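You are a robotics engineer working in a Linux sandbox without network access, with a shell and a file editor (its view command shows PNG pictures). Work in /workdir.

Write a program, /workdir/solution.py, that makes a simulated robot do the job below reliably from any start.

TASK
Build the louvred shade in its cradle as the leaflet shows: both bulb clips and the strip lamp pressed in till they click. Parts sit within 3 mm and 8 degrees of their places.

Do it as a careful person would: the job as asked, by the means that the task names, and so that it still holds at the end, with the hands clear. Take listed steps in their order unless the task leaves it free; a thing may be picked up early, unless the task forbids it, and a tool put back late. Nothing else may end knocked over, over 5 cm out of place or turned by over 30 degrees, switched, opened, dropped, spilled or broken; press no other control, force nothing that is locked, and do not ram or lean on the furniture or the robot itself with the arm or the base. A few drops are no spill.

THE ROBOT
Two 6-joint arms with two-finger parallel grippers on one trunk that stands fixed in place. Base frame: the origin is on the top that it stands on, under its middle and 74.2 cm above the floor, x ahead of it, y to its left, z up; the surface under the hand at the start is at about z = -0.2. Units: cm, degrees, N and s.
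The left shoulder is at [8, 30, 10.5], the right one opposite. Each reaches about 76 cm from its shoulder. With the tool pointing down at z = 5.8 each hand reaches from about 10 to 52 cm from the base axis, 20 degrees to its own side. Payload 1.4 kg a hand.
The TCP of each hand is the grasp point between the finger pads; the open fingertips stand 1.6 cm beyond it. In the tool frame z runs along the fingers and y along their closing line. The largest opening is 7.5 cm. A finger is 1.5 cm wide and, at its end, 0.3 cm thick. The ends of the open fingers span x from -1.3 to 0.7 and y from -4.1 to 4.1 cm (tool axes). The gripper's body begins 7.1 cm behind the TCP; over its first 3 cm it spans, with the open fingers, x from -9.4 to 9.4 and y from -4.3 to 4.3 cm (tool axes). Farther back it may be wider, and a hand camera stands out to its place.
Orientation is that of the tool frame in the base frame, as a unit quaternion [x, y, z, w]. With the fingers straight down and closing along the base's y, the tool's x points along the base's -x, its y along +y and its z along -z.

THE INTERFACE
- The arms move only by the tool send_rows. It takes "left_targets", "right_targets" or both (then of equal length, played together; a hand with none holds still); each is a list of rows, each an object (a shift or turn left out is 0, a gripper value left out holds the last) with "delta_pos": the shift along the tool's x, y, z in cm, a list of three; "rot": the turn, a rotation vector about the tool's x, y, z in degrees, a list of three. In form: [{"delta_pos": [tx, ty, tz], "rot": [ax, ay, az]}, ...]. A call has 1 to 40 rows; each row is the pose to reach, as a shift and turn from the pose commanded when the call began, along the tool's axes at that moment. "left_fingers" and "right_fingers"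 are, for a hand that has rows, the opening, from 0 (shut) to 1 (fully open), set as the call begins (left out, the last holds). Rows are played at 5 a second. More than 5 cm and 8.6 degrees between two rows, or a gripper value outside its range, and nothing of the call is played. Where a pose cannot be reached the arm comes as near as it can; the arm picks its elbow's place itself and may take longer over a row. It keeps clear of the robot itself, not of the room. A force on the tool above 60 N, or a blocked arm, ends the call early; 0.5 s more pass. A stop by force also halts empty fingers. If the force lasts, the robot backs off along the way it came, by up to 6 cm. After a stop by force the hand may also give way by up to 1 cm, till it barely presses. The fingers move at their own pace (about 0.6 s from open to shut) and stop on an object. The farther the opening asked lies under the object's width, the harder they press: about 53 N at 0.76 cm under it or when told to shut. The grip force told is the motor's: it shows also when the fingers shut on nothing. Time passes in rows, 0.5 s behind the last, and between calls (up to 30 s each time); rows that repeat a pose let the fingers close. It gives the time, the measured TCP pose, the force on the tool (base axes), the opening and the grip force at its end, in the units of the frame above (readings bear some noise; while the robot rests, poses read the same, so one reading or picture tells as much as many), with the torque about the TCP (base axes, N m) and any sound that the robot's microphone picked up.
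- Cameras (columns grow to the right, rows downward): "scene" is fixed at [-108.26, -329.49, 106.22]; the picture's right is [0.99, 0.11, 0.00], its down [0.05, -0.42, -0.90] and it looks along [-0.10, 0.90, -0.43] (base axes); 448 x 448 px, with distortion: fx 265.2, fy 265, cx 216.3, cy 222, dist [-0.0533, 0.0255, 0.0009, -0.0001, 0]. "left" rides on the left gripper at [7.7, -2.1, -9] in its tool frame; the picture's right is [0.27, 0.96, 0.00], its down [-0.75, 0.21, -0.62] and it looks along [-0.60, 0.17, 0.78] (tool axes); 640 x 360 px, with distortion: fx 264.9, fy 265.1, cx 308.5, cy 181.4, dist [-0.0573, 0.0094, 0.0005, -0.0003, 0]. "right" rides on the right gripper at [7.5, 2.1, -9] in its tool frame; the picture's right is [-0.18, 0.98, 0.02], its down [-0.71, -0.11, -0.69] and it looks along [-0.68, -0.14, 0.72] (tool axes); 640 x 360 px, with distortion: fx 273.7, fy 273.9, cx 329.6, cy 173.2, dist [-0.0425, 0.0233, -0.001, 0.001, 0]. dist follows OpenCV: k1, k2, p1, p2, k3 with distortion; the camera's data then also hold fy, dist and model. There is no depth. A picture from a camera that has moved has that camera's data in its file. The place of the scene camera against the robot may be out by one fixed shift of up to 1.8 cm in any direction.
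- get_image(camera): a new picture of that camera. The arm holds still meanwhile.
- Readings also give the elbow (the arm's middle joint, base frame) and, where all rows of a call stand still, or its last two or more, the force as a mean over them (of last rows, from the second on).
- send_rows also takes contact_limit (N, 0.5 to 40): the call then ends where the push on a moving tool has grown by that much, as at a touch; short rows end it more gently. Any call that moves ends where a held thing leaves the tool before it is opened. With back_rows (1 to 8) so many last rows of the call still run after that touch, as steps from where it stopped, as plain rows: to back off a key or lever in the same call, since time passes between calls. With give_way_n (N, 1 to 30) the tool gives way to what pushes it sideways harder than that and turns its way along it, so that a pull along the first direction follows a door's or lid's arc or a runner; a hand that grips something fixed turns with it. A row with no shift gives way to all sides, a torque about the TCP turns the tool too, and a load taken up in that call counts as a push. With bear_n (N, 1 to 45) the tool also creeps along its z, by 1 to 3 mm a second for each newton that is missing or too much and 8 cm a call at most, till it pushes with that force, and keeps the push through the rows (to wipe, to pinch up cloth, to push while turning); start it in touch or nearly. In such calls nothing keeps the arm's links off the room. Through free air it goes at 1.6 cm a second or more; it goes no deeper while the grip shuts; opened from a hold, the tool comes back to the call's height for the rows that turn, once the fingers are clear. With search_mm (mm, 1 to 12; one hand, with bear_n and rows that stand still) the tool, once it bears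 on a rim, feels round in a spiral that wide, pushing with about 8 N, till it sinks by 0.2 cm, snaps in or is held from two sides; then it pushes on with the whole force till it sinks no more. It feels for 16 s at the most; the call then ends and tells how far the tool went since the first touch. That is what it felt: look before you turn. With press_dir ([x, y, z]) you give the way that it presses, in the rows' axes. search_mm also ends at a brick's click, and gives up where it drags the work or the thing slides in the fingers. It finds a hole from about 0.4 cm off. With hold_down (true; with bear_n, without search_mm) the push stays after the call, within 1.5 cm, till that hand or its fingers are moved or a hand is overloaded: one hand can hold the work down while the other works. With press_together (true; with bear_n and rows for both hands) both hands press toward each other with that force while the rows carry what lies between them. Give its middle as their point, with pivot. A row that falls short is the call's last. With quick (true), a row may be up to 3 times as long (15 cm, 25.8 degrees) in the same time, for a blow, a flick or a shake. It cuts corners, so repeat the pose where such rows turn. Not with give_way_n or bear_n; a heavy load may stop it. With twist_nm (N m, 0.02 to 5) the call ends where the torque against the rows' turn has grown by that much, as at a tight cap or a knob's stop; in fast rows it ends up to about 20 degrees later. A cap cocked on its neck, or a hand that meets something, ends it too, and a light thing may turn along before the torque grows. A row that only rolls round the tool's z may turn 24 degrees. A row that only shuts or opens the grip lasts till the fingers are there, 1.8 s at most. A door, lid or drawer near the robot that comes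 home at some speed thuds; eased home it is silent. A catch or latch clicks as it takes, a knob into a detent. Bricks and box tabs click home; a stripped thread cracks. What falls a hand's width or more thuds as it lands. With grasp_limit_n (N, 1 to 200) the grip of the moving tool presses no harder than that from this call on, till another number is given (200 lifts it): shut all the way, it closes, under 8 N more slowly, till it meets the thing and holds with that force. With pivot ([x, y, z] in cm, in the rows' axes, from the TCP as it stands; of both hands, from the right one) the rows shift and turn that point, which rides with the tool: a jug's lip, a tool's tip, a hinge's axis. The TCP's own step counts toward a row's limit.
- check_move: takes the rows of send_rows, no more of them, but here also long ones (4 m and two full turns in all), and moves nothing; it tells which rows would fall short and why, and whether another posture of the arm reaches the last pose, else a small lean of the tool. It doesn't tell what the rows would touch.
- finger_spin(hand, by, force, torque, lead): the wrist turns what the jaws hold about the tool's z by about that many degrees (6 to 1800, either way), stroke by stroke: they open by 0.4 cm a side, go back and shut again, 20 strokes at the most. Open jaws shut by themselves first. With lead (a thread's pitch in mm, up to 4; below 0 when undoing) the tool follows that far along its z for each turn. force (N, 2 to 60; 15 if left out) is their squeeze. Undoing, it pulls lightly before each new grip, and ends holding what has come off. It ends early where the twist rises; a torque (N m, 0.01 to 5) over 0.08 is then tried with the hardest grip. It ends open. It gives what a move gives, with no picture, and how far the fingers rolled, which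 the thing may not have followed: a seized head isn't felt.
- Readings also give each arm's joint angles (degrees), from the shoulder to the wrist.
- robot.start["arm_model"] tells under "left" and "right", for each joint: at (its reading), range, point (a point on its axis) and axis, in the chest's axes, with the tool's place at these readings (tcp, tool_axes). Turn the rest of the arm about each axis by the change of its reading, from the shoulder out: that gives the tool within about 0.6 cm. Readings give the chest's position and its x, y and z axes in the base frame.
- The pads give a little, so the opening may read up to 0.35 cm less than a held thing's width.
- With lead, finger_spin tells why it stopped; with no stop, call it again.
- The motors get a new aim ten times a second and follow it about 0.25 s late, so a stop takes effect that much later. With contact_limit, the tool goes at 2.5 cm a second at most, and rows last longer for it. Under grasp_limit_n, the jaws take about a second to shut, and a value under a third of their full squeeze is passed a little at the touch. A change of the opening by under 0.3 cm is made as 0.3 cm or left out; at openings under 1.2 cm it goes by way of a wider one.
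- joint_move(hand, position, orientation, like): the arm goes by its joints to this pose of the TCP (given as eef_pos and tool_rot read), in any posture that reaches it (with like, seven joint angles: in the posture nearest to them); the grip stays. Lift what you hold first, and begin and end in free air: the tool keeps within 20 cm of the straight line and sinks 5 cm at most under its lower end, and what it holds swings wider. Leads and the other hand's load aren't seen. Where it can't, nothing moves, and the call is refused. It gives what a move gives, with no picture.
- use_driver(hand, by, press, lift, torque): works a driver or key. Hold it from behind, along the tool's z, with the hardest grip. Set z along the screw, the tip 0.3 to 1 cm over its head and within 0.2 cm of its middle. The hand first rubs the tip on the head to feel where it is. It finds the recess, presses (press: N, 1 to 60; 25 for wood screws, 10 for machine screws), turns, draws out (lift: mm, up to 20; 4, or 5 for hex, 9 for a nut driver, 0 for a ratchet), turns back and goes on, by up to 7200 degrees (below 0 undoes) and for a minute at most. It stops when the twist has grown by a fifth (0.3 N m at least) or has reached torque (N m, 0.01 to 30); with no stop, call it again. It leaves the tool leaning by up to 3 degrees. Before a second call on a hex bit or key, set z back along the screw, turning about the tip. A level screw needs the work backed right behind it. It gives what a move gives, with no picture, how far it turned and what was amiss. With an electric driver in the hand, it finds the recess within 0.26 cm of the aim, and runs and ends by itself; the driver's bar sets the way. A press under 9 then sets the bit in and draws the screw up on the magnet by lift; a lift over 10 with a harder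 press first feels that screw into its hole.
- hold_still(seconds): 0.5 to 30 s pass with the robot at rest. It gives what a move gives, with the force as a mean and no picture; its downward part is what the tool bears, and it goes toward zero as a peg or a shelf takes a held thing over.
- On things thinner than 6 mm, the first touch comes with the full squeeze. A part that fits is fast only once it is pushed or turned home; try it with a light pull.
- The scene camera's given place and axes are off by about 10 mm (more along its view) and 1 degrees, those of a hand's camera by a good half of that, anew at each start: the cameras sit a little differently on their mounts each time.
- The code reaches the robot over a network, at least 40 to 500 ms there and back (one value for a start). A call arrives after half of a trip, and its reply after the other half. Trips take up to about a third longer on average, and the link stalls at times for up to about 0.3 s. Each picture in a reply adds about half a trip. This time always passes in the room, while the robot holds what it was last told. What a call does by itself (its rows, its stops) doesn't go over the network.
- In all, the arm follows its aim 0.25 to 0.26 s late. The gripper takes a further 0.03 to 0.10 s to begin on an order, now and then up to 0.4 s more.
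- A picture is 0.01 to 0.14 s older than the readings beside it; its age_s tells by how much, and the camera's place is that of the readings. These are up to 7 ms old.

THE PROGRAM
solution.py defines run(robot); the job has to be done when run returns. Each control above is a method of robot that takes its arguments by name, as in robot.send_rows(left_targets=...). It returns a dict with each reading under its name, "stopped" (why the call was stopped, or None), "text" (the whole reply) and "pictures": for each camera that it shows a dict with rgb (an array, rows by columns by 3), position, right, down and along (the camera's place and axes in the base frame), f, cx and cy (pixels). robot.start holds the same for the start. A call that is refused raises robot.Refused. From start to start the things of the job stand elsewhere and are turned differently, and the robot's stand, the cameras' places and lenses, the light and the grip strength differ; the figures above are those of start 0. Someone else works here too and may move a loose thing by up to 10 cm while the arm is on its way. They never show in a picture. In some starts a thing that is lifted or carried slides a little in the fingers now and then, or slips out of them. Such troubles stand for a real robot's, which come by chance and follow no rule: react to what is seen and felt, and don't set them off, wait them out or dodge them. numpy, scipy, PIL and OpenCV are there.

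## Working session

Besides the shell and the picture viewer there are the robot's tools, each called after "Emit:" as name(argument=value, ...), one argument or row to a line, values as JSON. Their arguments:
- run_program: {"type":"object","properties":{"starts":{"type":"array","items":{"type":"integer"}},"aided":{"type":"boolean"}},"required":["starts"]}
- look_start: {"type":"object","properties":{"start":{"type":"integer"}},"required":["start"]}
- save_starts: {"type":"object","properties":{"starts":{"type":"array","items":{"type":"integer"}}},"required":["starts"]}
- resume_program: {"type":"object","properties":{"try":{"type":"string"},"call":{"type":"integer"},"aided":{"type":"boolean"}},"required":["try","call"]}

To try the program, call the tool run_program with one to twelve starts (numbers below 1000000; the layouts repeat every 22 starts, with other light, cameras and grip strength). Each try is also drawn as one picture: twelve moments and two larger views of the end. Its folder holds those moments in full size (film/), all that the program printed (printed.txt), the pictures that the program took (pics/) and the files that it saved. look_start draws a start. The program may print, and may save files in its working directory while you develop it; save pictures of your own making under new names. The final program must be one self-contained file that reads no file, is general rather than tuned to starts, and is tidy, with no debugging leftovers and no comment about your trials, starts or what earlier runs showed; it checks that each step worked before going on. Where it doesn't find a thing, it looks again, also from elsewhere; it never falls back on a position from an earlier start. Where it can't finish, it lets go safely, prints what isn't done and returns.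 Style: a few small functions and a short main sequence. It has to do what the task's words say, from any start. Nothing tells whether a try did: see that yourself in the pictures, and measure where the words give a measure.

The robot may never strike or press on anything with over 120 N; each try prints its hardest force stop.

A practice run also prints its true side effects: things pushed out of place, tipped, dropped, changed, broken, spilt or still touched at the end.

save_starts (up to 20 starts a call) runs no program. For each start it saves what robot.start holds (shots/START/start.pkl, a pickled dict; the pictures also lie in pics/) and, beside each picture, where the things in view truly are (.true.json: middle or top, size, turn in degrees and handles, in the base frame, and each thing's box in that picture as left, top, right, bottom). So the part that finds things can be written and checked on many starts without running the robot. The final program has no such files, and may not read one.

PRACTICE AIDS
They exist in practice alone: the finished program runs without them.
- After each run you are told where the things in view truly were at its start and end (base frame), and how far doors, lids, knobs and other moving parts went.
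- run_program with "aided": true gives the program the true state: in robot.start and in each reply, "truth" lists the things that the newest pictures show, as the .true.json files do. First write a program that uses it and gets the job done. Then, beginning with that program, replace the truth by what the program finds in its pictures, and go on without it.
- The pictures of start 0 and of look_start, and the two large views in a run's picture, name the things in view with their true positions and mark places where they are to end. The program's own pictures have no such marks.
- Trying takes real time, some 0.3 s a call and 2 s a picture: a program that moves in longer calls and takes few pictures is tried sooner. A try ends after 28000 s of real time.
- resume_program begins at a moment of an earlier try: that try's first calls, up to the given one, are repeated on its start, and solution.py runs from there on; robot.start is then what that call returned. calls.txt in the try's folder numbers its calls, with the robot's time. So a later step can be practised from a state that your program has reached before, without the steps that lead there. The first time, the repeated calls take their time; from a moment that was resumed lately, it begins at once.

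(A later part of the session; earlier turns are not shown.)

```bash
cd /workdir && wc -l src/*.py && cat src/l_job.py src/m_main.py
```

```text
   84 src/a_geom.py
  124 src/b_shapes.py
  105 src/c_parts.py
   75 src/d_kin.py
   60 src/e_view.py
  260 src/f_world.py
  164 src/g_arm.py
   78 src/h_calib.py
  199 src/i_find.py
  104 src/j_move.py
   93 src/k_plan.py
  398 src/l_job.py
   17 src/m_main.py
 1761 total
# ---------------------------------------------------------------- the job

SURVEY = [(10, -5, 105, 72, 0, 0), (22, -5, 105, 58, 15, 35), (55, 0, 100, 72, 0, 55), (45, -10, 118, 55, -15, 0),
          (35, 5, 95, 75, 20, -35), (75, 8, 88, 85, 38, -90), (55, 12, 84, 80, 30, -80), (35, 6, 90, 85, 38, -100),
          (30, -18, 116, 85, 38, -90), (60, -18, 122, 80, 45, -90), (0, -20, 118, 85, -38, 90),
          (30, -15, 113, 85, -45, 90), (48, 10, 86, 85, -38, 80), (27, 14, 82, 78, -30, 105), (3, 8, 88, 85, -38, 90)]
FIXED = np.full(6, 0.001)
IN_HAND = np.array([[0.1, 0.05, 0.02, 0.7, 1.5, 0.7], [0.4, 0.05, 0.25, 1, 8, 1]])    # z along the line of sight
SEATED = np.array([0.1, 0.1, 0.05, 0.5, 0.3, 0.4])

# x, z: a part's place in what carries it. clear, entry, release: the heights above that place at which it
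# is clear of everything, has to be lined up, and is let go. dip: how far below the entry it is tried.
# play: the shifts and the turn that the entry allows. clicks: whether it snaps in.
Seat = collections.namedtuple('Seat', 'kind x z clear entry release dip play clicks')
SEATS = [Seat(TROUGH, 0, 1.03, 5, 2.6, 0, 0.8, (0.3, 0.3, 1.5), False),
         Seat(REFLECTOR, 0, 0.3, 6.5, 1.22, 0.75, 0.65, (0.15, 0.15, 0.7), False),
         *[Seat(CLIP, x, 0.4, 6.5, 1.12, 0, 0.8, (0.13, 0.13, 3), True) for x in (-PIN_X, PIN_X)],
         Seat(LAMP, 0, 2.35, 5.8, 1.55, 0, 0.9, (0.25, 0.25, 1.2), True),
         *[Seat(CHEEK, x, 0.4, 6.3, 1.2, 0, 0.85, (0.08, 0.15, 1), False) for x in (-CHEEK_X, CHEEK_X)],
         *[Seat(LOUVRE, x, 3.9, 4, 1.2, 0, 0.85, (0.065, 0.2, 0.9), False) for x in LOUVRE_XS]]


def grid(xs, ys, step):
    return box(np.arange(*xs, step), np.arange(*ys, step), [0])


class Bench:
    """The robot at its bench: what it knows, and how it finds things."""

    def __init__(self, robot):
        self.robot, self.world = robot, World()
        self.arms = [Arm(robot, self.world, side) for side in SIDES]
        self.arms[1].other, self.arms[0].other = self.arms
        self.cradle, self.rack, self.packet = (self.world.add(kind) for kind in (CRADLE, FULL_RACK, PACKET))
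        self.parts = [self.world.add(seat.kind) for seat in SEATS]
        self.trough, self.packet.size = self.parts[0], 1
        self.models, self.area, self.spots = {}, grid((12, 56), (-50, 70), 4), None

    def fix(self, kind, T):
        body = self.world.add(kind)
        body.size = 1
        self.world.put(body, None, T, FIXED)
        return body

    def look_round(self):
        views = [View(side, self.robot.start['pictures'][side], self.world.postures) for side in SIDES]
        for arm in self.arms:
            arm.settle()
            arm.follow([arm.mirror(PARK)])
        for arm in self.arms:
            for i, q in enumerate(SURVEY):
                arm.follow([arm.mirror(q)], gap=FULL_GAP if i < 2 else 3 if i < 4 else 0)
                views.append(arm.look())
            arm.follow([arm.mirror(PARK)])
            self.models[arm.side] = views[-1]
        return views

    def survey(self):
        """Calibrates the arms and finds the cradle, the room's limits and the parts."""
        world, views = self.world, self.look_round()
        points = calibrate(world, self.arms, views)
        easel = self.fix(EASEL, easel_pose(points, range(-180, 1), np.median(points, 0)))
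        self.fix(FEET, np.eye(4))
        self.find_cradle(views)
        self.mark_out(easel, points)
        views = scan(self.arms, self.models, self.area, views, 10)
        chart = self.chart(views, self.area, CRADLE)
        if not self.find(self.rack, views, chart):
            self.seek(self.rack)
        self.unpack_rack()
        for body in [p for p in self.parts if p.kind in (TROUGH, REFLECTOR, LAMP)] + [self.packet]:
            self.find(body, views, chart)
        chart = self.chart(views, self.area, CLIP)
        for body in [p for p in self.parts if p.kind is CLIP]:
            self.find(body, views, chart)

    def chart(self, views, points, kind):
        border = kind.shape.radius / 2 + 3
        return Chart(self.world, views, points.min(0)[:2] - border, points.max(0)[:2] + border,
                     0.3 if kind.shape.radius > 8 else 0.17)

    def find(self, body, views, chart, least=FOUND, hints=()):
        world, spread = self.world, FLAT if body is self.rack else LOOSE
        guesses = chart.search(body.shape, body.kind.rests, (0.94, 1, 1.06) if body.size else [world.scale])
        found = choose(world, body, views, [(T, 1) for T in hints] + [guess[1:] for guess in guesses], spread, least)
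        if found and body in self.parts and lies_flat(world, body):
            world.put(body, None, laid_flat(world, body, world.pose(body)), FLAT)
            world.fit(best_views(world, views, body, 7), [body])
        return found

    def find_cradle(self, views):
        """The cradle gives the kit's scale and the table's height."""
        world = self.world
        for _ in range(3):
            guesses = self.chart(views, self.area, CRADLE).search(CRADLE.shape, CRADLE.rests, (0.94, 0.98, 1.02, 1.06))
            world.x[0] = guesses[0][2]
            if choose(world, self.cradle, views, [guess[1:] for guess in guesses], FLAT, FOUND):
                return world.fit(views, [self.cradle])
            views += scan(self.arms, self.models, grid((20, 45), (-20, 36), 4), [], 6)
        raise Trouble('the cradle is not to be seen')

    def mark_out(self, easel, points):
        """Sets the bounds of the work, from the cradle and the leaflet behind it."""
        world, T = self.world, self.world.pose(self.cradle)
        T = T if T[:3, 1] @ world.pose(easel)[:3, 1] > 0 else T @ turn('z', 180)
        parallel = T[:3, 1] @ world.pose(easel)[:3, 1] > 0.99
        world.put(easel, None, easel_pose(points, untwist(T if parallel else world.pose(easel))[5:], T[:3, 3]), FIXED)
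        self.fix(WALL, T @ turn('z', 180) @ shift(x=54))
        area = apply(T, grid((-40, 41), (-30, 27), 4))
        reach = np.min([norm(area - arm.chain.base) for arm in self.arms], 0)
        outside = EASEL.shape.distances(apply(inv(world.pose(easel)), area)).min(1) > 0.5
        self.area, self.spots = area[(area[:, 0] > 9) & (reach < 56) & outside], apply(T, grid((-33, 22), (-21, 5), 3))
        log('cradle', untwist(T), world.scale, untwist(inv(T) @ world.pose(easel)))

    def unpack_rack(self):
        world = self.world
        self.rack.shape = RACK.shape
        for kind, xs in RACK_SLOTS.items():
            for part, x in zip([p for p in self.parts if p.kind is kind], xs):
                T = world.pose(self.rack) @ scaled(shift(x, 0, 0.41), world.scale)
                world.put(part, None, T, [0.1, 0.2, 0.05, 1, 3, 1], T)

    def assign(self, indices):
        """Sorts alike parts so that each goes to the seat that suits it best."""
        parts = [self.parts[i] for i in indices]
        if len(parts) > 1:
            costs = [[Fitting(self, part, SEATS[i]).effort() for part in parts] for i in indices]
            for i, j in zip(indices, linear_sum_assignment(np.square(costs))[1]):
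                self.parts[i] = parts[j]

    def overview(self):
        points = apply(self.world.pose(self.cradle), grid((-14, 15), (-4, 5), 4) + [0, 0, 4])
        return scan(self.arms, self.models, points, [], 4)

    def seek(self, part):
        """Looks for a part round where it was, then farther out, then all over the bench, for the likeliest thing."""
        world, regions, hints, views = self.world, [(self.area, FOUND)], [], []
        if part.home is not None:
            hints, middle = [world.pose(part)], world.middle(part) * [1, 1, 0]
            regions[:0] = [(middle + grid((-r, r + 1), (-r, r + 1), r / 3), CERTAIN[part.kind]) for r in (11, 20)]
        part.parent = part.home = None
        for points, least in regions:
            views = scan(self.arms, self.models, points, views, 8 if least > FOUND else 20)
            if views and self.find(part, views, self.chart(views, points, part.kind), least, hints):
                return
        raise Trouble(f'the {part.kind.name} is not to be seen')


class Fitting:
    """Brings one part to its seat, whatever state it is in."""

    def __init__(self, bench, part, seat):
        self.bench, self.world, self.arms, self.part, self.seat = bench, bench.world, bench.arms, part, seat
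        self.base = bench.cradle if part is bench.trough else bench.trough
        self.twin, self.plan, self.lost = np.eye(4), None, part.home is None

    @property
    def arm(self):
        return self.plan.arm

    def place(self, height=0., offset=np.zeros(6)):
        """The part's pose at a height above its seat."""
        at = shift(self.seat.x, 0, self.seat.z + height)
        return self.world.pose(self.base) @ scaled(at, self.world.scale) @ twist(offset) @ self.twin

    def miss(self):
        """The part's shift and turn from its seat, along the trough's axes."""
        return untwist(self.twin @ inv(self.place()) @ self.world.pose(self.part) @ inv(self.twin))

    def tool_for(self, T):
        return T @ inv(self.world.pose(self.part)) @ self.arm.tool

    def run(self):
        for arm in self.arms:
            arm.snags.clear()
        for _ in range(12):
            try:
                if self.advance():
                    return
            except Trouble as trouble:
                print(f'{self.part.kind.name}: {trouble}')
                log_trouble(trouble)
                for arm in self.arms:
                    arm.snags.append(arm.tool)
                if self.part.parent in SIDES and not self.holds():
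                    self.world.put(self.part, None, self.world.pose(self.part), FIXED)
                    self.lost = True
        raise Trouble(f'the {self.part.kind.name} would not go in')

    def holds(self):
        width = self.plan.grip.width
        return max(width / 3, width - 0.7) < self.arm.gap < width + 0.4

    def advance(self):
        """Takes the part and either fits it or sets it down for a better grip. Tells whether it is fitted."""
        if self.lost:
            self.bench.seek(self.part)
            self.lost = False
        if self.part.parent not in SIDES:
            self.decide()
            self.pick()
        if not self.decide(self.plan):
            self.set_down(self.plan.goal)
            return False
        self.insert()
        self.let_go(self.base)
        self.check()
        return True

    def goals(self, stage):
        """Where the part may go, as (cost, pose): into its seat (stage 0), upright on the table (1), or lying (2)."""
        kind = self.part.kind
        if stage == 0:
            return [(40 * abs(twin[2, 1]), self.place(self.seat.release) @ inv(self.twin) @ twin) for twin in kind.twins]
        leans = (-25, -20, -10, 0, 10, 20, 25) if kind is CLIP else (0,)
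        rests = [(lean ** 2 / 30, lying(kind.shape, turn('y', lean))) for lean in leans]
        return resting_places(self.arms, self.part, self.bench.spots, rests if stage == 1 else [(0, R) for R in kind.rests])

    def effort(self):
        if self.lost:
            return 0
        plan = best_plan(self.arms, self.part, self.world.pose(self.part), self.goals(0), self.seat.clear)
        return plan.cost if plan else 150 + norm(self.miss()[:3])

    def way_from(self, T, stages, held=None):
        """The stage and plan of the first of the moves that bring the part from the pose T to its seat."""
        for stage in range(stages):
            goals = self.goals(stage)
            for _ in range(8):
                plan = goals and best_plan(self.arms, self.part, T, goals, 3 if stage else self.seat.clear, held)
                if not plan:
                    break
                if stage == 0 or self.way_from(laid_flat(self.world, self.part, plan.goal), stage):
                    return stage, plan
                goals = [(cost, G) for cost, G in goals if norm(untwist(inv(G) @ plan.goal) * [4, 4, 4, 1, 1, 1]) > 50]

    def decide(self, held=None):
        """Makes a plan. Tells whether it leads straight to the seat."""
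        way = self.way_from(self.world.pose(self.part), 3, held)
        if not way:
            raise Trouble('there is no way to grip it')
        stage, self.plan = way
        if stage == 0:
            self.twin = self.twin @ inv(self.place(self.seat.release)) @ self.plan.goal
        log('plan', stage, self.arm.side, self.plan.cost, self.plan.opening, untwist(self.plan.goal), f'cpu {_tm.process_time():.0f}') if not held or stage else 0
        return stage == 0

    def sight(self):
        """Looks where the part lies. If it is hidden or in a deep shadow, it is taken to be where it was."""
        world, part, view = self.world, self.part, self.arm.look()
        spread = FLAT if lies_flat(world, part) else LOOSE / 2
        if not (is_hidden(world, view, part) or track(world, view, part, (spread, 2 * spread))
                or tint(world, [view], part)[1] < 0.45):
            self.lose('it is not where it was')

    def lose(self, how):
        self.lost = True
        raise Trouble(how)

    def pick(self):
        world, arm, part, grip = self.world, self.arm, self.part, self.plan.grip
        park(arm.other)
        planned = world.pose(part) @ grip.pose
        travel(arm, arm.solve(approach(planned))[0], self.plan.opening)
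        self.sight()
        T = world.pose(part) @ grip.pose
        log('seen', untwist(inv(planned) @ T))
        arm.glide(shift(z=1) @ T @ shift(z=-1))
        self.sight()
        T = world.pose(part) @ grip.pose
        arm.glide(shift(z=0.7) @ T @ shift(z=-0.7), T, free=False)
        arm.grip(0)
        slip = untwist(inv(T) @ arm.tool)
        log('grip', slip, arm.gap, grip.width)
        if not self.holds():
            self.let_go(None)
            self.lose('the fingers missed it')
        world.put(part, arm.side, arm.tool @ inv(grip.pose @ twist(slip * [1, 0, 1, 0, 1, 0])), FIXED)
        arm.expect_load(1)
        arm.clicks = 0
        arm.glide(shift(z=3) @ arm.tool)
        log('load', arm.lag[-1])
        self.watch()

    def watch(self, beside=()):
        """Looks how the part sits in the fingers, and where the things beside it are."""
        log_before = inv(self.arm.tool) @ self.world.pose(self.part)
        if not self.holds():
            raise Trouble('it has slipped out')
        track(self.world, self.arm.look(), self.part, IN_HAND, self.arm.tool @ shift(z=0.7) @ turn('y', -33), beside)
        log('in hand', untwist(inv(self.arm.tool) @ self.world.pose(self.part) @ inv(log_before)), self.miss() if beside else '')

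    def set_down(self, T):
        arm = self.arm
        travel(arm, arm.solve(self.tool_for(shift(z=2.5) @ T))[0])
        self.watch()
        arm.glide(self.tool_for(shift(z=0.8) @ T))
        arm.glide(self.tool_for(T), push=1, free=False)
        self.let_go(None)
        self.world.put(self.part, None, laid_flat(self.world, self.part, self.world.pose(self.part)), FLAT)
        self.sight()

    def let_go(self, parent):
        arm, world = self.arm, self.world
        world.put(self.part, parent, world.pose(self.part), SEATED)
        arm.expect_load(0)
        arm.relax()
        wide = min(arm.gap + (0.55 if self.seat.release and parent else 1.1), FULL_GAP - 0.1)
        for _ in range(3):
            arm.grip(wide)
            if arm.gap > wide - 0.12:
                break
            log('wedged', wide, arm.gap)
            arm.grip(arm.gap - 0.4)    # fingers that spread against the trough would lift it
            if arm.squeeze < 4:
                break
            with contextlib.suppress(Trouble):
                arm.glide(shift(z=0.25) @ arm.tool, free=False)
        arm.glide(approach(arm.tool), free=False)

    def insert(self):
        arm, seat, beside = self.arm, self.seat, list({self.base, self.bench.cradle})
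        travel(arm, arm.solve(self.tool_for(self.place(seat.clear)))[0])
        if self.base is self.bench.trough:
            self.world.loosen(self.base, SEATED, self.world.pose(self.base))
        self.watch(beside)
        arm.glide(self.tool_for(self.place(seat.clear - 1)), self.tool_for(self.place(seat.entry + 0.6)))
        for attempt in range(10):
            arm.relax()
            self.watch(beside)
            offset = np.zeros(6)
            offset[[0, 1, 5]] = np.sin(attempt * np.array([2.4, 1.5, 3.9])) * seat.play * min(attempt / 2, 1.8)
            if self.peck(offset) and self.lower():
                return
            arm.glide(self.tool_for(self.place(seat.entry + 0.6)))
        raise Trouble('it does not go in')

    def peck(self, offset):
        """Lines the part up with the wrist alone, then dips it with the shoulder alone. Tells whether it went in."""
        arm, seat = self.arm, self.seat
        weight = 1 / np.array([*seat.play[:2], 0.05, 4, 4, seat.play[2]])
        for trial in range(12):
            motions, need = self.motions(self.place(seat.entry, offset) @ inv(self.twin))
            left = need - motions[:, 1] * need[2] / motions[2, 1]
            if norm((left * weight)[[0, 1, 5]]) < 0.35 + trial / 30:
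                break
            step = np.zeros(6)
            step[3:] = np.linalg.lstsq(motions[:, [1, 3, 4, 5]] * weight[:, None], need * weight, rcond=None)[0][1:]
            matters = abs(step) * norm(motions.T * weight)
            arm.nudge(np.clip(step, -3, 3) * (matters > min(0.2, 0.9 * matters.max())))
        log('lined', trial, left, self.miss()[2])
        arm.nudge(np.eye(6)[1] * (need[2] - seat.dip) / motions[2, 1])
        log('peck', self.miss(), log_truth(self))
        return self.miss()[2] < seat.entry * self.world.scale - seat.dip / 2

    def motions(self, goal):
        """How the joints move the part, and how it has to move to the goal: at the height at which it enters."""
        level = shift(z=self.world.scale * (RIM - self.seat.z - self.seat.entry) * (self.part.kind in RACK_SLOTS))
        frame = inv(self.world.base(self.arm.side)) @ goal @ level
        motions = np.kron(np.eye(2), frame[:3, :3].T) @ self.arm.chain.screws(self.arm.q, frame[:3, 3])
        return motions, -untwist(inv(goal @ level) @ self.world.pose(self.part) @ inv(self.twin) @ level)

    def lower(self):
        """Lowers the part that has entered, and presses it if it has to click. Tells whether it is home."""
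        arm, seat = self.arm, self.seat
        with contextlib.suppress(Trouble):
            T = self.place(seat.release, self.miss() * [0.5, 0.5, 0, 0, 0, 1])
            arm.glide(self.tool_for(T), push=0 if seat.release else 3, free=False)
            log('down', self.miss(), log_truth(self))
            for push in range(8, 50, 8):
                if seat.clicks and not arm.clicks:
                    arm.play([arm.aim_for(arm.solve(self.tool_for(self.place()))[0], np.zeros(6), push)] * 3)
                    log('press', push, self.miss(), log_truth(self))
        return arm.clicks if seat.clicks else self.miss()[2] < seat.release + 0.6

    def check(self):
        """Looks whether the part has stayed in its seat: from above it, and if in doubt from several sides."""
        if not self.is_seated([self.arm.look()]) and not self.seat.clicks and not self.is_seated(self.bench.overview()):
            self.lose('it is not in its seat')

    def is_seated(self, views):
        world, part, near = self.world, self.part, np.array([0.1, 0.1, 0.03, 0.3, 0.3, 0.3])
        world.put(part, self.base, self.place(), FIXED)
        start, results = world.save(), []
        for spread in (near + 3 * np.eye(6)[4] * (part.kind in RACK_SLOTS), LOOSE + 0.5):
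            world.loosen(self.base, SEATED * (self.base is self.bench.trough), world.pose(self.base))
            world.loosen(part, spread, world.pose(part))
            world.fit(views, [part, self.base], (4, 2, 1.2) if not results else (12, 7, 4, 2, 1.2))
            corners = part.shape.bounds * world.scale
            off = norm(apply(world.pose(part), corners) - apply(self.place(), corners)).max()
            results.append((world.support(views, part), off))
            log_base = world.support(views, self.base)
            world.restore(start)
        log('check', part.kind.name, len(views), np.array(results[0]), np.array(results[1]), log_base, log_truth(self))
        (seated, _), (free, off) = results
        return seated > 0.15 and (off < 0.7 or free < 1.4 * seated)


def run(robot):
    bench, done = Bench(robot), 0
    try:
        bench.survey()
        for _, alike in itertools.groupby(SEATS, key=lambda seat: seat.kind):
            indices = range(done, done + len(list(alike)))
            bench.assign(indices)
            for i in indices:
                Fitting(bench, bench.parts[i], SEATS[i]).run()
                done += 1
        views = bench.overview()
        for part, seat in zip(bench.parts, SEATS):
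            Fitting(bench, part, seat).is_seated(views)
    except Trouble as trouble:
        print(f'Stopped, because {trouble}. Not fitted:', ', '.join(seat.kind.name for seat in SEATS[done:]))
    for arm in bench.arms:
        park(arm)
```

```bash
cd /workdir && cat src/k_plan.py src/j_move.py
```

```text
# ---------------------------------------------------------------- choosing grips

Plan = collections.namedtuple('Plan', 'cost arm grip opening goal')
STAND_OFF = 4.0


def approach(T):
    """The tool pose from which the hand looks at a grip and goes in."""
    return shift(z=STAND_OFF / 2) @ T @ shift(z=-STAND_OFF / 2)


def strain(arm, tools, rise, least):
    """The cost of holding the tool at poses, with the least room for the joints, and of lifting it by rise."""
    room, above = arm.solve(np.array([tools, shift(z=rise) @ tools]))[1]
    cost = 150 / np.maximum(np.minimum(room, above + 10), 6) + 3 * np.maximum(6 - room, 0) - np.minimum(above, 0)
    cost += sum(20 * np.exp(-np.sum(((tools - T) / [0.6, 0.6, 0.6, 7]) ** 2, (1, 2))) for T in arm.snags)
    return np.where((room > least) & (above > -9), cost, np.inf)


def pick_room(space, T, width):
    """The cost of the lack of room for taking something at the tool pose T, and the best opening."""
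    path, room = space.arm.solve(np.array([shift(z=0.2) @ T, shift(z=0.8) @ T @ shift(z=-0.8), approach(T)]))
    costs = []
    for extra, risk in ((2, 0), (1.2, 3), (0.7, 12)):
        opening = min(width + extra, FULL_GAP)
        free = space.clearances(path, opening)[:5].min(1)
        fingers, rest = free[:2].min(), free[2:].min()
        cost = 40 * max(0.4 - fingers, 0) + 15 * (ELBOW_ROOM - rest) if fingers > 0.03 and rest > 0.4 else np.inf
        costs.append((cost + risk if room.min() > -12 else np.inf, opening))
        if fingers > 0.35 or rest <= 0.4:
            break
    return min(costs)


def place_room(space, T, width):
    free = space.clearances([space.arm.solve(T)[0]], width + 0.2)[:5, 0]
    fingers, rest = free[:2].min(), free[2:].min()
    return 150 * max(0.2 - fingers, 0) + 15 * (ELBOW_ROOM - rest) if fingers > -0.06 and rest > 0.4 else np.inf


def best_plan(arms, part, T, goals, rise, held=None, effort=40):
    """The cheapest way to take the part at T and hold it at one of the goals, given as (cost, pose); or None.

    held is the plan by which the part is in a hand already.
    """
    world, options, picks, best = arms[0].world, [], {}, None
    grips = [Grip(scaled(g.pose, world.scale), g.width * world.scale, g.cost) for g in part.kind.grips]
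    if held:
        arms, grips = [held.arm], [held.grip._replace(pose=inv(T) @ held.arm.tool)]
        picks[held.arm, 0] = 0, held.opening
    holds, spaces = np.array([g.pose for g in grips]), {arm: Space(arm, but=part) for arm in arms}
    fees, targets = map(np.array, zip(*goals))
    for arm in arms:
        outmost = np.vstack([HAND[0].corners, apply(world.mount(arm.side), CAMERA.corners)])
        taking = [0] if held else strain(arm, T @ holds, 3, -5 if part.shape.radius < 8 else 0) + [g.cost for g in grips]
        for i in np.nonzero(np.isfinite(taking) & ((T @ holds)[:, 2, 2] < -0.55))[0]:
            tools = targets @ holds[i]
            lean = np.degrees(np.arccos(np.clip(-tools[:, 2, 2], -1, 1)))
            js = np.nonzero((lean < 56) & ((tools[:, 2, :3] @ outmost.T).min(1) + tools[:, 2, 3] > 0.5))[0]
            swing = abs(arm.solve(tools[js])[0] - arm.solve(T @ holds[i])[0]).max(1)
            costs = taking[i] + strain(arm, tools[js], rise, 3) + lean[js] / 5 + swing / 30 + fees[js]
            options += [(cost, arm, i, j) for cost, j in zip(costs, js) if cost < np.inf]
    for cost, arm, i, j in sorted(options, key=lambda o: o[0]):
        if best and (cost > best.cost or effort < 0):
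            break
        if (arm, i) not in picks:
            picks[arm, i] = pick_room(spaces[arm], T @ holds[i], grips[i].width)
        cost += picks[arm, i][0]
        if cost < (best.cost if best else np.inf):
            cost, effort = cost + place_room(spaces[arm], goals[j][1] @ holds[i], grips[i].width), effort - 1
            if cost < (best.cost if best else np.inf):
                best = Plan(cost, arm, grips[i], picks[arm, i][1], goals[j][1])
    return best


def free_spots(space, part, points):
    """Those of the points on the table that are near the part and leave room for it, as (cost, point)."""
    room = space.around(CLIP.shape, np.array([pose(p) for p in points]), 7)
    cost = 2 * (7 - room) + norm(points - space.arm.world.middle(part)) / 6
    return [(cost[i], points[i]) for i in np.argsort(cost)[:40] if room[i] > min(part.shape.radius, 5)]


def resting_places(arms, part, points, rests):
    """Poses, as (cost, pose), in which the part can be set down in one of the rests, given as (cost, pose)."""
    space = Space(arms[0], but=part, alone=True)
    places = [(a + b, pose(point) @ turn('z', yaw) @ scaled(rest, space.arm.world.scale))
              for a, point in free_spots(space, part, points) for b, rest in rests for yaw in range(0, 360, 30)]
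    if part.shape.radius < 5 or not places:
        return places
    room = space.around(part.shape, np.array([T for _, T in places]), 1)
    return [place for place, free in zip(places, room) if free >= 1]


# ---------------------------------------------------------------- moving about without touching anything

PARK = (-10, -25, 120, 78, 0, 0)
ELBOW_ROOM = 1.5


def bulk(arm, path, gap):
    """The solids of the hand and of what it holds, each with its poses along a path of joint angles."""
    world = arm.world
    links = world.base(arm.side) @ np.array([arm.chain.links(q) for q in path])
    tools = links[:, 5] @ pose(TOOL)
    solids = [(shape, tools @ shift(y=direction * gap / 2)) for direction, shape in HAND.items()]
    solids += [(CAMERA, tools @ world.mount(arm.side)), (WRIST_MOTOR, links[:, 3])]
    if arm.held:
        solids.append((arm.held.shape, tools @ inv(arm.tool) @ world.sized_pose(arm.held)))
    return solids


class Space:
    """The obstacles around one arm: the table, the things but for one, and the other arm."""

    def __init__(self, arm, but=None, alone=False):
        self.arm, world = arm, arm.world
        self.obstacles = [(b.shape, np.linalg.inv(world.sized_pose(b)))
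                          for b in world.located() if b is not but and b.parent not in SIDES]
        if not alone:
            self.obstacles.append((IDLE_ARM, turn('z', arm.mirror(PARK)[0]) @ pose(-arm.chain.base * [1, -1, 1])))

    def around(self, shape, poses, reach):
        return np.min([apart(shape, back @ poses, other, reach) for other, back in self.obstacles], 0)

    def clearances(self, path, gap, reach=ELBOW_ROOM):
        """The free room, up to reach, around each solid of the hand (rows) at each point of the path."""
        return np.array([np.minimum(self.around(shape, poses, reach), apply_each(poses, shape.corners)[..., 2].min(1))
                         for shape, poses in bulk(self.arm, path, gap)])

    def route(self, goal, gap):
        """Joint angles to pass through to goal, with as much room on the way as at its ends."""
        start, random, best = self.arm.q, np.random.default_rng(0), (-np.inf, None)
        ends = self.clearances([start, goal], gap)
        for trial in range(60):
            vias = np.array([start, goal]) - np.eye(1, 6, 1) * min(7 * trial, 28)
            if trial > 4:
                vias += random.normal(size=(2, 6)) * [15, 10, 12, 12, 8, 40] * min(trial / 15, 1.5)
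                vias = np.clip(vias, LOWEST + 5, HIGHEST - 5)
            vias[:, 1] = np.maximum(vias[:, 1], -40)
            corners = [start, *vias, goal]
            path = np.vstack([along(a, b, 4) for a, b in zip(corners, corners[1:])])
            need = np.min([ends[:, [i]] + norm(path - q) / 30 for i, q in enumerate((start, goal))], 0)
            spare = (self.clearances(path, gap) - np.minimum(need, ELBOW_ROOM)).min()
            best = max(best, (spare, corners[1:] if trial else [goal]), key=lambda b: b[0])
            if spare > -0.3 - trial / 100:
                break
        log('route', trial, best[0]) if trial > 4 else 0
        if best[0] < -1.3:
            raise Trouble('there is no free way')
        return best[1]


def travel(arm, goal, gap=None):
    if abs(goal - arm.q).max() > 1 or gap is not None:
        arm.follow(Space(arm).route(goal, max(gap or 0, arm.gap)), gap=gap)


def park(arm):
    if abs(arm.q - arm.mirror(PARK)).max() > 5:
        travel(arm, arm.mirror(PARK))


def sightings(view, cameras, points):
    """How well a camera like that of the view sees each point (columns) from each of the poses (rows)."""
    local = apply_each(np.linalg.inv(cameras), points)
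    free = sample(view.edges[3], view.pixels(local)) * view.shows(local)
    return free * (cameras[:, 2, 3:] / norm(local)) ** 2 * np.minimum(1, 28 / norm(local))


def scan(arms, models, points, views, most):
    """Adds views until the points have been seen several times. models holds a view of each camera."""
    world, views, random = arms[0].world, list(views), np.random.default_rng(int(arms[0].reply['clock']))
    choices, worth = [], []
    for arm in arms:
        pool = random.uniform([-95, -28, 60, 35, -40, -105], [95, 40, 130, 82, 40, 105], (1200, 6))
        tools = world.base(arm.side) @ np.array([arm.chain.tool(q) for q in pool])
        high = tools[:, 2, 3] > 10
        choices += [(arm, q) for q in pool[high]]
        worth.append(sightings(models[arm.side], tools[high] @ world.mount(arm.side), points))
    worth, chosen, spaces = np.vstack(worth), [], {arm: Space(arm) for arm in arms}
    seen = sum((sightings(models[v.side], world.pose(v)[None], points)[0] for v in views), np.zeros(len(points)))
    while len(chosen) < most and (gain := (worth * np.exp(-seen)).mean(1)).max() > 0.015:
        i = gain.argmax()
        arm, q = choices[i]
        if spaces[arm].clearances([q], 0, 3).min() > 2.5:
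            chosen.append(choices[i])
            seen = seen + worth[i]
        worth[i] = 0
    log('scan', len(chosen), np.percentile(seen, [0, 10, 50]))
    for arm, q in sorted(chosen, key=lambda c: (c[0].side, c[1][5])):
        with contextlib.suppress(Trouble):
            park(arm.other)
            travel(arm, q, 0)
            views.append(arm.look())
    return views
```

```bash
cd /workdir && cat src/g_arm.py src/i_find.py
```

```text
# ---------------------------------------------------------------- driving the soft joints

# Why joints trail their aims: the friction and the bias of each (degrees), friction per unit of torque,
# the share of the arm's weight that the motors misjudge, and the load in the hand (N).
LAG_MEAN = np.r_[0.4, 0.25, 0.3, 0.7, 0.68, 0.8, [0] * 6, 0.195, -0.045, 0]
LAG_SPREAD = np.r_[[0.12] * 6, [0.1] * 6, 0.04, 0.03, 0]
LAG_DRIFT = np.r_[[0.01] * 6, [0.025] * 6, 0, 0, 0]
FULL_GAP = 7.5


def rigid(position, axes):
    return pose(position, Rotation.from_matrix(np.transpose(axes)).as_matrix())


class Arm:
    """Moves one arm through true joint angles, aiming ahead by what friction, load and misreading take."""

    def __init__(self, robot, world, side):
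        self.robot, self.world, self.side, self.chain = robot, world, side, world.chains[side]
        self.aim = self.chain.read(robot.start)
        self.lag, self.lag_doubt = LAG_MEAN.copy(), np.diag(LAG_SPREAD ** 2)
        self.white, self.clicks, self.snags, self.other = 1, 0, [], None
        self.take_in(robot.start)
        picture = robot.start['pictures'][side]
        camera = rigid(picture['position'], [picture[axis] for axis in ('right', 'down', 'along')])
        world.mounts[side] = inv(self.chain.tool(self.aim)) @ camera

    def take_in(self, reply):
        self.reply, self.reading, self.gap = reply, self.chain.read(reply), reply[self.side + '_finger_gap']
        if reply.get('stopped'):
            self.aim = self.reading
        self.squeeze = reply[self.side + '_grip_force']
        self.torque = self.chain.weight(self.reading) - STIFFNESS * (self.aim - self.reading)
        self.clicks += len(re.findall('snap|click', ' '.join(re.findall('heard:.*', reply['text']))))
        self.world.note({**self.world.postures, self.side: (self.reading, self.torque, self.gap)})

    @property
    def q(self):
        return self.reading + self.world.misreading(self.side, self.torque)

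    @property
    def tool(self):
        return self.world.pose(self.side)

    @property
    def held(self):
        return next((body for body in self.world.bodies if body.parent == self.side), None)

    def mirror(self, q):
        """The right arm's joint angles q, for this arm."""
        return np.array(q, float) * [self.chain.sign, 1, 1, 1, self.chain.sign, self.chain.sign]

    def solve(self, T):
        """Joint angles for tool poses, and the degrees that they keep off the limits; below 0 where the tool leans."""
        error = self.world.misreading(self.side, 0)
        q, lean = self.chain.solve(inv(self.world.base(self.side)) @ T, error)
        room = np.minimum(q - error - LOWEST, HIGHEST + error - q).min(-1)
        return q, np.where(room < -1, -99, np.where(lean > 0, -lean, np.maximum(room, 0)))

    def trailing(self, q, way, push=0):
        """How far each joint (rows) trails its aim per unit of each cause, when it slides in the sense `way`."""
        weight = self.chain.weight(q)
        lever = np.degrees(self.chain.screws(q, self.chain.tool(q)[:3, 3])[2]) / 100
        torques = np.c_[way * abs(weight + (push - self.lag[-1]) * lever), weight, lever]
        return np.c_[np.diag(way), np.eye(6), torques / STIFFNESS[:, None]]

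    def aim_for(self, q, way, push=0):
        """What to command so that the joints slide to q in the sense `way`, bearing down with push (N)."""
        causes = self.trailing(q, way, push)
        lead = causes @ self.lag - causes[:, -1] * push
        aim = q - self.world.misreading(self.side, STIFFNESS * (causes[:, -2] - lead)) + lead
        return np.clip(aim, LOWEST - 1.5, HIGHEST + 1.5)

    def learn(self, way):
        causes = self.trailing(self.q, way)
        miss = self.aim - self.reading - causes @ self.lag
        noise = np.where(abs(way) == 1, 0.12 ** 2 + miss ** 2 / 4, 1e6)
        gain = np.linalg.solve(causes @ self.lag_doubt @ causes.T + np.diag(noise), causes @ self.lag_doubt).T
        self.lag = self.lag + gain @ miss
        self.lag_doubt = self.lag_doubt - gain @ causes @ self.lag_doubt + np.diag(LAG_DRIFT ** 2)

    def expect_load(self, newtons):
        self.lag[-1], self.lag_doubt[-1], self.lag_doubt[:, -1] = newtons, 0, 0
        self.lag_doubt[-1, -1] = newtons

    def follow(self, path, push=0, gap=None, free=True):
        """Passes through the joint angles of path, eases to a halt and bears down with push."""
        path, way, aims = [self.q, *path], np.zeros(6), []
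        while abs(path[-1] - path[-2]).max() > 1.5:
            step = path[-1] - path[-2]
            path.insert(-1, path[-1] - step * min(0.35, 7 / abs(step).max()))
        for last, q in zip(path, path[1:]):
            way = np.clip(way + (q - last) / 0.06, -1, 1)
            aims += [self.aim_for(at, way) for at in ([q] if aims else [last, q])]
        self.play(aims + [self.aim_for(q, way, push)] * 2, gap)
        if free:
            self.learn(way)

    def glide(self, *poses, **how):
        """Moves the tool along straight lines through the poses, slowing down towards each."""
        line = [self.tool]
        for T in poses:
            start, move = line[-1], untwist(inv(line[-1]) @ T)
            shares = np.sin(np.linspace(0, np.pi / 2, int(norm(move[:3]) + norm(move[3:]) / 5) + 3)[1:])
            line += [start @ twist(move * share) for share in shares]
        path, room = self.solve(np.array(line[1:]))
        if room[-1] < -20:
            raise Trouble('the place is out of reach')
        self.follow(path, **how)

    def nudge(self, step):
        """Turns some joints a little and slackens them again. Friction keeps the others exactly where they are."""
        way = np.sign(step)
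        slack = self.aim_for(self.q, way) - self.aim_for(self.q, 0 * way) - 0.1 * way
        self.play([self.aim + slack + share * step for share in (0, 0.5, 0.8, 1, 1, 1)] + [self.aim + step])

    def relax(self):
        self.follow([self.q], free=False)

    def grip(self, gap):
        self.play([self.aim] * 4, gap)

    def play(self, aims, gap=None):
        """Sends the aims as rows. It is trouble if the robot stops the call."""
        steps = [self.aim]
        for aim in aims:
            count = int(np.abs(aim - steps[-1]).max() / 7) + 1
            while not self.fits_rows(np.linspace(steps[-1], aim, count + 1)):
                count += 1 + count // 4
            steps += list(np.linspace(steps[-1], aim, count + 1)[1:])
        fingers = {} if gap is None else {self.side + '_fingers': float(np.clip(gap / FULL_GAP, 0, 1))}
        for i in range(1, len(steps), 40):
            back = inv(self.chain.tool(self.aim))
            moves = [untwist(back @ self.chain.tool(q)).tolist() for q in steps[i:i + 40]]
            rows = [{'delta_pos': move[:3], 'rot': move[3:]} for move in moves]
            reply = self.robot.send_rows(**{self.side + '_targets': rows}, **fingers)
            self.aim = steps[i:i + 40][-1]
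            self.take_in(reply)
            if reply['stopped']:
                self.other.take_in(reply)
                raise Trouble(reply['stopped'])
            if 'out of reach' in reply['text']:
                self.settle()
                if abs(self.aim - steps[-1]).max() > 3:
                    raise Trouble('the arm fell short')

    def fits_rows(self, aims):
        poses = [self.chain.tool(q) for q in aims]
        moves = [inv(a) @ b for a, b in zip(poses, poses[1:])]
        return all(norm(T[:3, 3]) < 4.5 and np.trace(T) > 2 + 2 * np.cos(np.radians(8.2)) for T in moves)

    def settle(self):
        """Rows are relative to the last command, so this gives the arm a known one: where it stands."""
        self.aim = np.clip(self.reading, LOWEST, HIGHEST)
        T = self.chain.tool(self.aim)
        self.take_in(self.robot.joint_move(
            hand=self.side, position=T[:3, 3].tolist(), orientation=Rotation.from_matrix(T[:3, :3]).as_quat().tolist(),
            like=self.reply[self.side + '_joint angles']))

    def look(self):
        picture = self.robot.get_image(camera=self.side)['pictures'][self.side]
        return View(self.side, picture, self.world.postures, self.white)


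# ---------------------------------------------------------------- finding things

DIRECTIONS, LEVEL = 12, 0.4
FOUND = 0.3    # the likeness from which a thing counts as seen
SEEN = 0.2    # the same, where it is expected
CERTAIN = collections.defaultdict(lambda: 0.38, {REFLECTOR: 0.48, LAMP: 0.45})    # and from which a search ends
FLAT = np.array([0.4, 0.4, 0.01, 0.03, 0.03, 3])    # doubt about a thing that lies flat, and about any other
LOOSE = np.array([0.4, 0.4, 0.15, 1.5, 1.5, 4])


def edge_pixels(world, view):
    """The picture's edges beside the hand: rays to them and to a pixel along them, and their clearness."""
    gx, gy = (cv2.Sobel(view.colour, cv2.CV_16S, *d) for d in ((1, 0), (0, 1)))
    free = beside_hand(world, view, 5)
    v, u = np.nonzero(cv2.Canny(gx, gy, 16 * view.grain, 24 * view.grain, L2gradient=True) & free)
    slopes = np.stack([gx[v, u], gy[v, u]], -1) / 8
    slope = slopes[np.arange(len(u)), norm(slopes).argmax(1)]
    uv = np.c_[u, v].astype(float)
    clear = norm(slope) ** 2 / (norm(slope) ** 2 + (3 * view.grain) ** 2)
    return view.rays(uv), view.rays(uv + unit(slope)[:, ::-1] * [1, -1]), clear, free


class Chart:
    """The level edges that many views agree on, by height, direction and place above a patch of table."""

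    def __init__(self, world, views, low, high, cell):
        self.low, self.cell, self.maps = np.array(low), cell, {}
        self.cells = tuple(np.ceil((np.array(high) - low) / cell).astype(int))
        self.cameras, columns = [], []
        for view in views:
            view.edges = view.edges or edge_pixels(world, view)
            C = world.pose(view)
            a, b = (rays @ C[:3, :3].T for rays in view.edges[:2])
            steep = a[:, 2] < -0.35
            lean, run = -a[steep, :2] / a[steep, 2:], (a[:, :2] / a[:, 2:] - b[:, :2] / b[:, 2:])[steep]
            direction = np.round(np.arctan2(run[:, 1], run[:, 0]) * DIRECTIONS / np.pi) % DIRECTIONS
            weight = (view.edges[2] * a[:, 2] ** 2)[steep] * norm(run)
            columns.append(np.c_[np.tile(C[:3, 3], (len(lean), 1)), lean, direction, weight])
            self.cameras.append((view, C))
        self.edges = np.vstack(columns).astype(np.float32)

    def cover(self, z):
        """How well each place at that height is seen."""
        coarse = np.array(self.cells) // 6 + 1
        xy = self.low + (np.moveaxis(np.indices(coarse), 0, -1) + 0.5) * self.cell * self.cells / coarse
        points, total = np.dstack([xy, np.full(coarse, z)]), 0
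        for view, C in self.cameras:
            local = apply(inv(C), points)
            total += sample(view.edges[3], view.pixels(local)) * view.shows(local) * ((C[2, 3] - z) / norm(local)) ** 2
        return cv2.resize(total.astype(np.float32), self.cells[::-1])

    def level(self, index):
        if index not in self.maps:
            drop = self.edges[:, 2] - index * LEVEL
            at = np.round((self.edges[:, :2] + self.edges[:, 3:5] * drop[:, None] - self.low) / self.cell).astype(int)
            on = np.all((at >= 0) & (at < self.cells), 1)
            flat = np.ravel_multi_index((self.edges[on, 5].astype(int), *at[on].T), (DIRECTIONS, *self.cells))
            lines = np.bincount(flat, self.edges[on, 6] * drop[on] / self.cell, DIRECTIONS * np.prod(self.cells))
            lines = lines.reshape(-1, *self.cells).astype(np.float32) / (self.cover(index * LEVEL) + 0.7)
            lines += 0.5 * (np.roll(lines, 1, 0) + np.roll(lines, -1, 0))
            ridges = [np.minimum(cv2.GaussianBlur(m, (0, 0), 0.8), 0.4) - cv2.GaussianBlur(m, (0, 0), 3) for m in lines]
            self.maps[index] = np.int8(np.clip(np.round(250 * np.array(ridges)), -127, 127))
        return self.maps[index]

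    def scores(self, points, tangents):
        """How well edge points fit when shifted to each place."""
        at = np.round(points / [self.cell, self.cell, LEVEL]).astype(int)
        direction = np.round(np.arctan2(tangents[:, 1], tangents[:, 0]) * DIRECTIONS / np.pi).astype(int) % DIRECTIONS
        pad, (w, h) = abs(at[:, :2]).max(), self.cells
        total = np.zeros((w + 2 * pad, h + 2 * pad), np.int16)
        for (x, y, z), d in zip(at, direction):
            total[pad - x:pad - x + w, pad - y:pad - y + h] += self.level(z)[d]
        return total[pad:pad + w, pad:pad + h] / np.float32(90 * len(at))

    def search(self, shape, rests, scales):
        """The best fits of a shape that lies in one of the rests, as (score, pose, scale), best first."""
        best, which, tried = np.zeros(self.cells, np.float32), np.zeros(self.cells, int), []
        for rest in rests:
            points, tangents = level_edges(shape, rest)
            step = min(15, 130 * self.cell / norm(points[:, :2]).max())
            span = 180 if abs(rest[2, 2]) > 0.999 else 360
            for scale, yaw in itertools.product(scales, np.arange(0, span, step)):
                T = turn('z', yaw)
                score = self.scores(apply(T, points) * scale, apply(T, tangents))
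                which[score > best] = len(tried)
                best = np.maximum(best, score)
                tried.append((T @ pose(rest[:3, 3] * scale, rest[:3, :3]), scale))
        peaks = np.argwhere((best == cv2.dilate(best, np.ones((7, 7)))) & (best > 0.04))
        return [(best[x, y], shift(*(self.low + self.cell * np.array([x, y]))) @ tried[which[x, y]][0],
                 tried[which[x, y]][1]) for x, y in peaks[np.argsort(-best[tuple(peaks.T)])[:400]]]


def level_edges(shape, rest):
    """A sample of the level edge points of a lying shape, each as likely as it is to be seen from above."""
    seen = []
    for eye in apply(inv(rest), np.vstack([circle(0, 0, 33, 8, 3), circle(0, 0, 33, 20, 7)])):
        i = shape.facing(eye)
        i = i[abs(shape.tangents[i] @ rest[2, :3]) < 0.45]
        seen.append(i[~shape.hides(eye, shape.points[i], -0.02)])
    i = np.sort(np.concatenate(seen))
    i = i[np.linspace(0, len(i) - 1, min(160, len(i) // 15)).astype(int)]
    return apply(rest, shape.points[i]), shape.tangents[i] @ rest[:3, :3].T


def tint(world, views, body):
    """How warm (red against blue) the body's place looks, and how light against the rest of the pictures."""
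    shape, colours = body.shape, [np.zeros((0, 3))]
    blend = np.random.default_rng(0).dirichlet(np.full(len(shape.solids[0]), 0.3), 25)
    points = apply(world.pose(body), blend @ shape.solids[0] * world.size(body))
    for view in views:
        seen = points[world.in_sight(view, points, solids=world.jaws[view.side])]
        if len(seen):
            colours.append(sample(view.rgb, view.pixels(apply(inv(world.pose(view)), seen))) / view.grey)
    colours = np.vstack(colours)
    if len(colours) < 8:
        return 0, 0
    return np.median((colours[:, 0] - colours[:, 2]) / (colours.sum(1) + 0.05)), np.percentile(colours.mean(1), 70)


def clashes(world, body):
    """Whether the body lies inside another, well inside a keep-off zone, or where another of its kind is."""
    points = apply(world.sized_pose(body), body.shape.skin)
    return points[:, 0].mean() < 4 or any(
        other.shape.clearance(apply(np.linalg.inv(world.sized_pose(other)), points), 0)
        < (-0.35 if len(other.shape.points) else -1.5)
        or other.kind is body.kind and norm(world.middle(other) - world.middle(body)) < 1.5
        for other in world.located() if other is not body)


def best_views(world, views, body, count):
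    points = apply(world.pose(body), body.shape.skin[::len(body.shape.skin) // 20] * world.size(body))
    worth = {v: world.in_sight(v, points, solids=world.jaws[v.side]).mean() ** 2
             / norm(world.pose(v)[:3, 3] - points.mean(0)) for v in views}
    return sorted((v for v in views if worth[v]), key=worth.get)[-count:]


def likeness(world, views, body):
    """The support of the body's edges; nothing if its colour is wrong or it lies inside something."""
    warmth, lightness = tint(world, views, body)
    kind = body.kind
    if kind.warmth[0] < warmth < kind.warmth[1] and kind.lightness[0] < lightness < kind.lightness[1]:
        return world.support(views, body) * (not clashes(world, body))
    return 0


def choose(world, body, views, guesses, spread, least, tries=6):
    """Fits the body from each plausible guess (pose, scale). Keeps the best if it has the least likeness asked for."""
    start, results = world.save(), []
    for T, scale in guesses:
        world.restore(start)
        body.size = scale if body.size else None
        world.put(body, None, T, spread)
        near = not clashes(world, body) and best_views(world, views, body, 7)
        if near and likeness(world, near, body):
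            world.fit(near, [body])
            results.append((likeness(world, near, body), world.save()))
            if len(results) == tries:
                break
    score, state = max(results, key=lambda r: r[0], default=(0, start))
    log_found(world, body, score, least, state)
    world.restore(state if score > least else start)
    return score > least


def laid_flat(world, body, T):
    """The pose in which the body would come to rest on the table from the pose T."""
    rest = max(body.kind.rests, key=lambda R: R[2, :3] @ T[2, :3])
    x, y, _ = apply(T, body.shape.middle * world.size(body))
    return shift(x, y) @ turn('z', untwist(T @ inv(rest))[5]) @ scaled(rest, world.size(body))


def lies_flat(world, body):
    off = untwist(inv(laid_flat(world, body, world.pose(body))) @ world.pose(body))
    return body.kind is not LAMP and norm(off[:3]) < 0.35 and np.radians(norm(off[3:])) * body.shape.radius < 0.5


def is_hidden(world, view, body):
    points = apply(world.sized_pose(body), body.shape.skin)
    return world.in_sight(view, points, solids=[s for s in world.solids() if s is not body]).mean() < 0.9 / body.shape.radius


def track(world, view, body, spreads, frame=None, beside=()):
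    """Refits a body and those beside it to a fresh view. Tells whether the body is seen.

    It is taken to have shifted, by the small or the large one of the spreads, only if that fits clearly better.
    """
    start, results = world.save(), []
    for spread, blurs in zip((np.zeros(6), *spreads), ((4, 2, 1.2), (4, 2, 1.2), (12, 7, 4, 2, 1.2))):
        world.restore(start)
        world.loosen(body, spread, frame)
        world.fit([view], [body, *beside] if results or body.parent != view.side else beside, blurs)
        world.adopt(view)
        results.append((world.support([view], body) - 0.04 * len(results), world.save()))
    score, state = max(results, key=lambda r: r[0])
    world.restore(state if score > SEEN else results[0][1] if beside else start)
    log_view(world, view, body, beside, [r[0] for r in results])
    return score > SEEN
```

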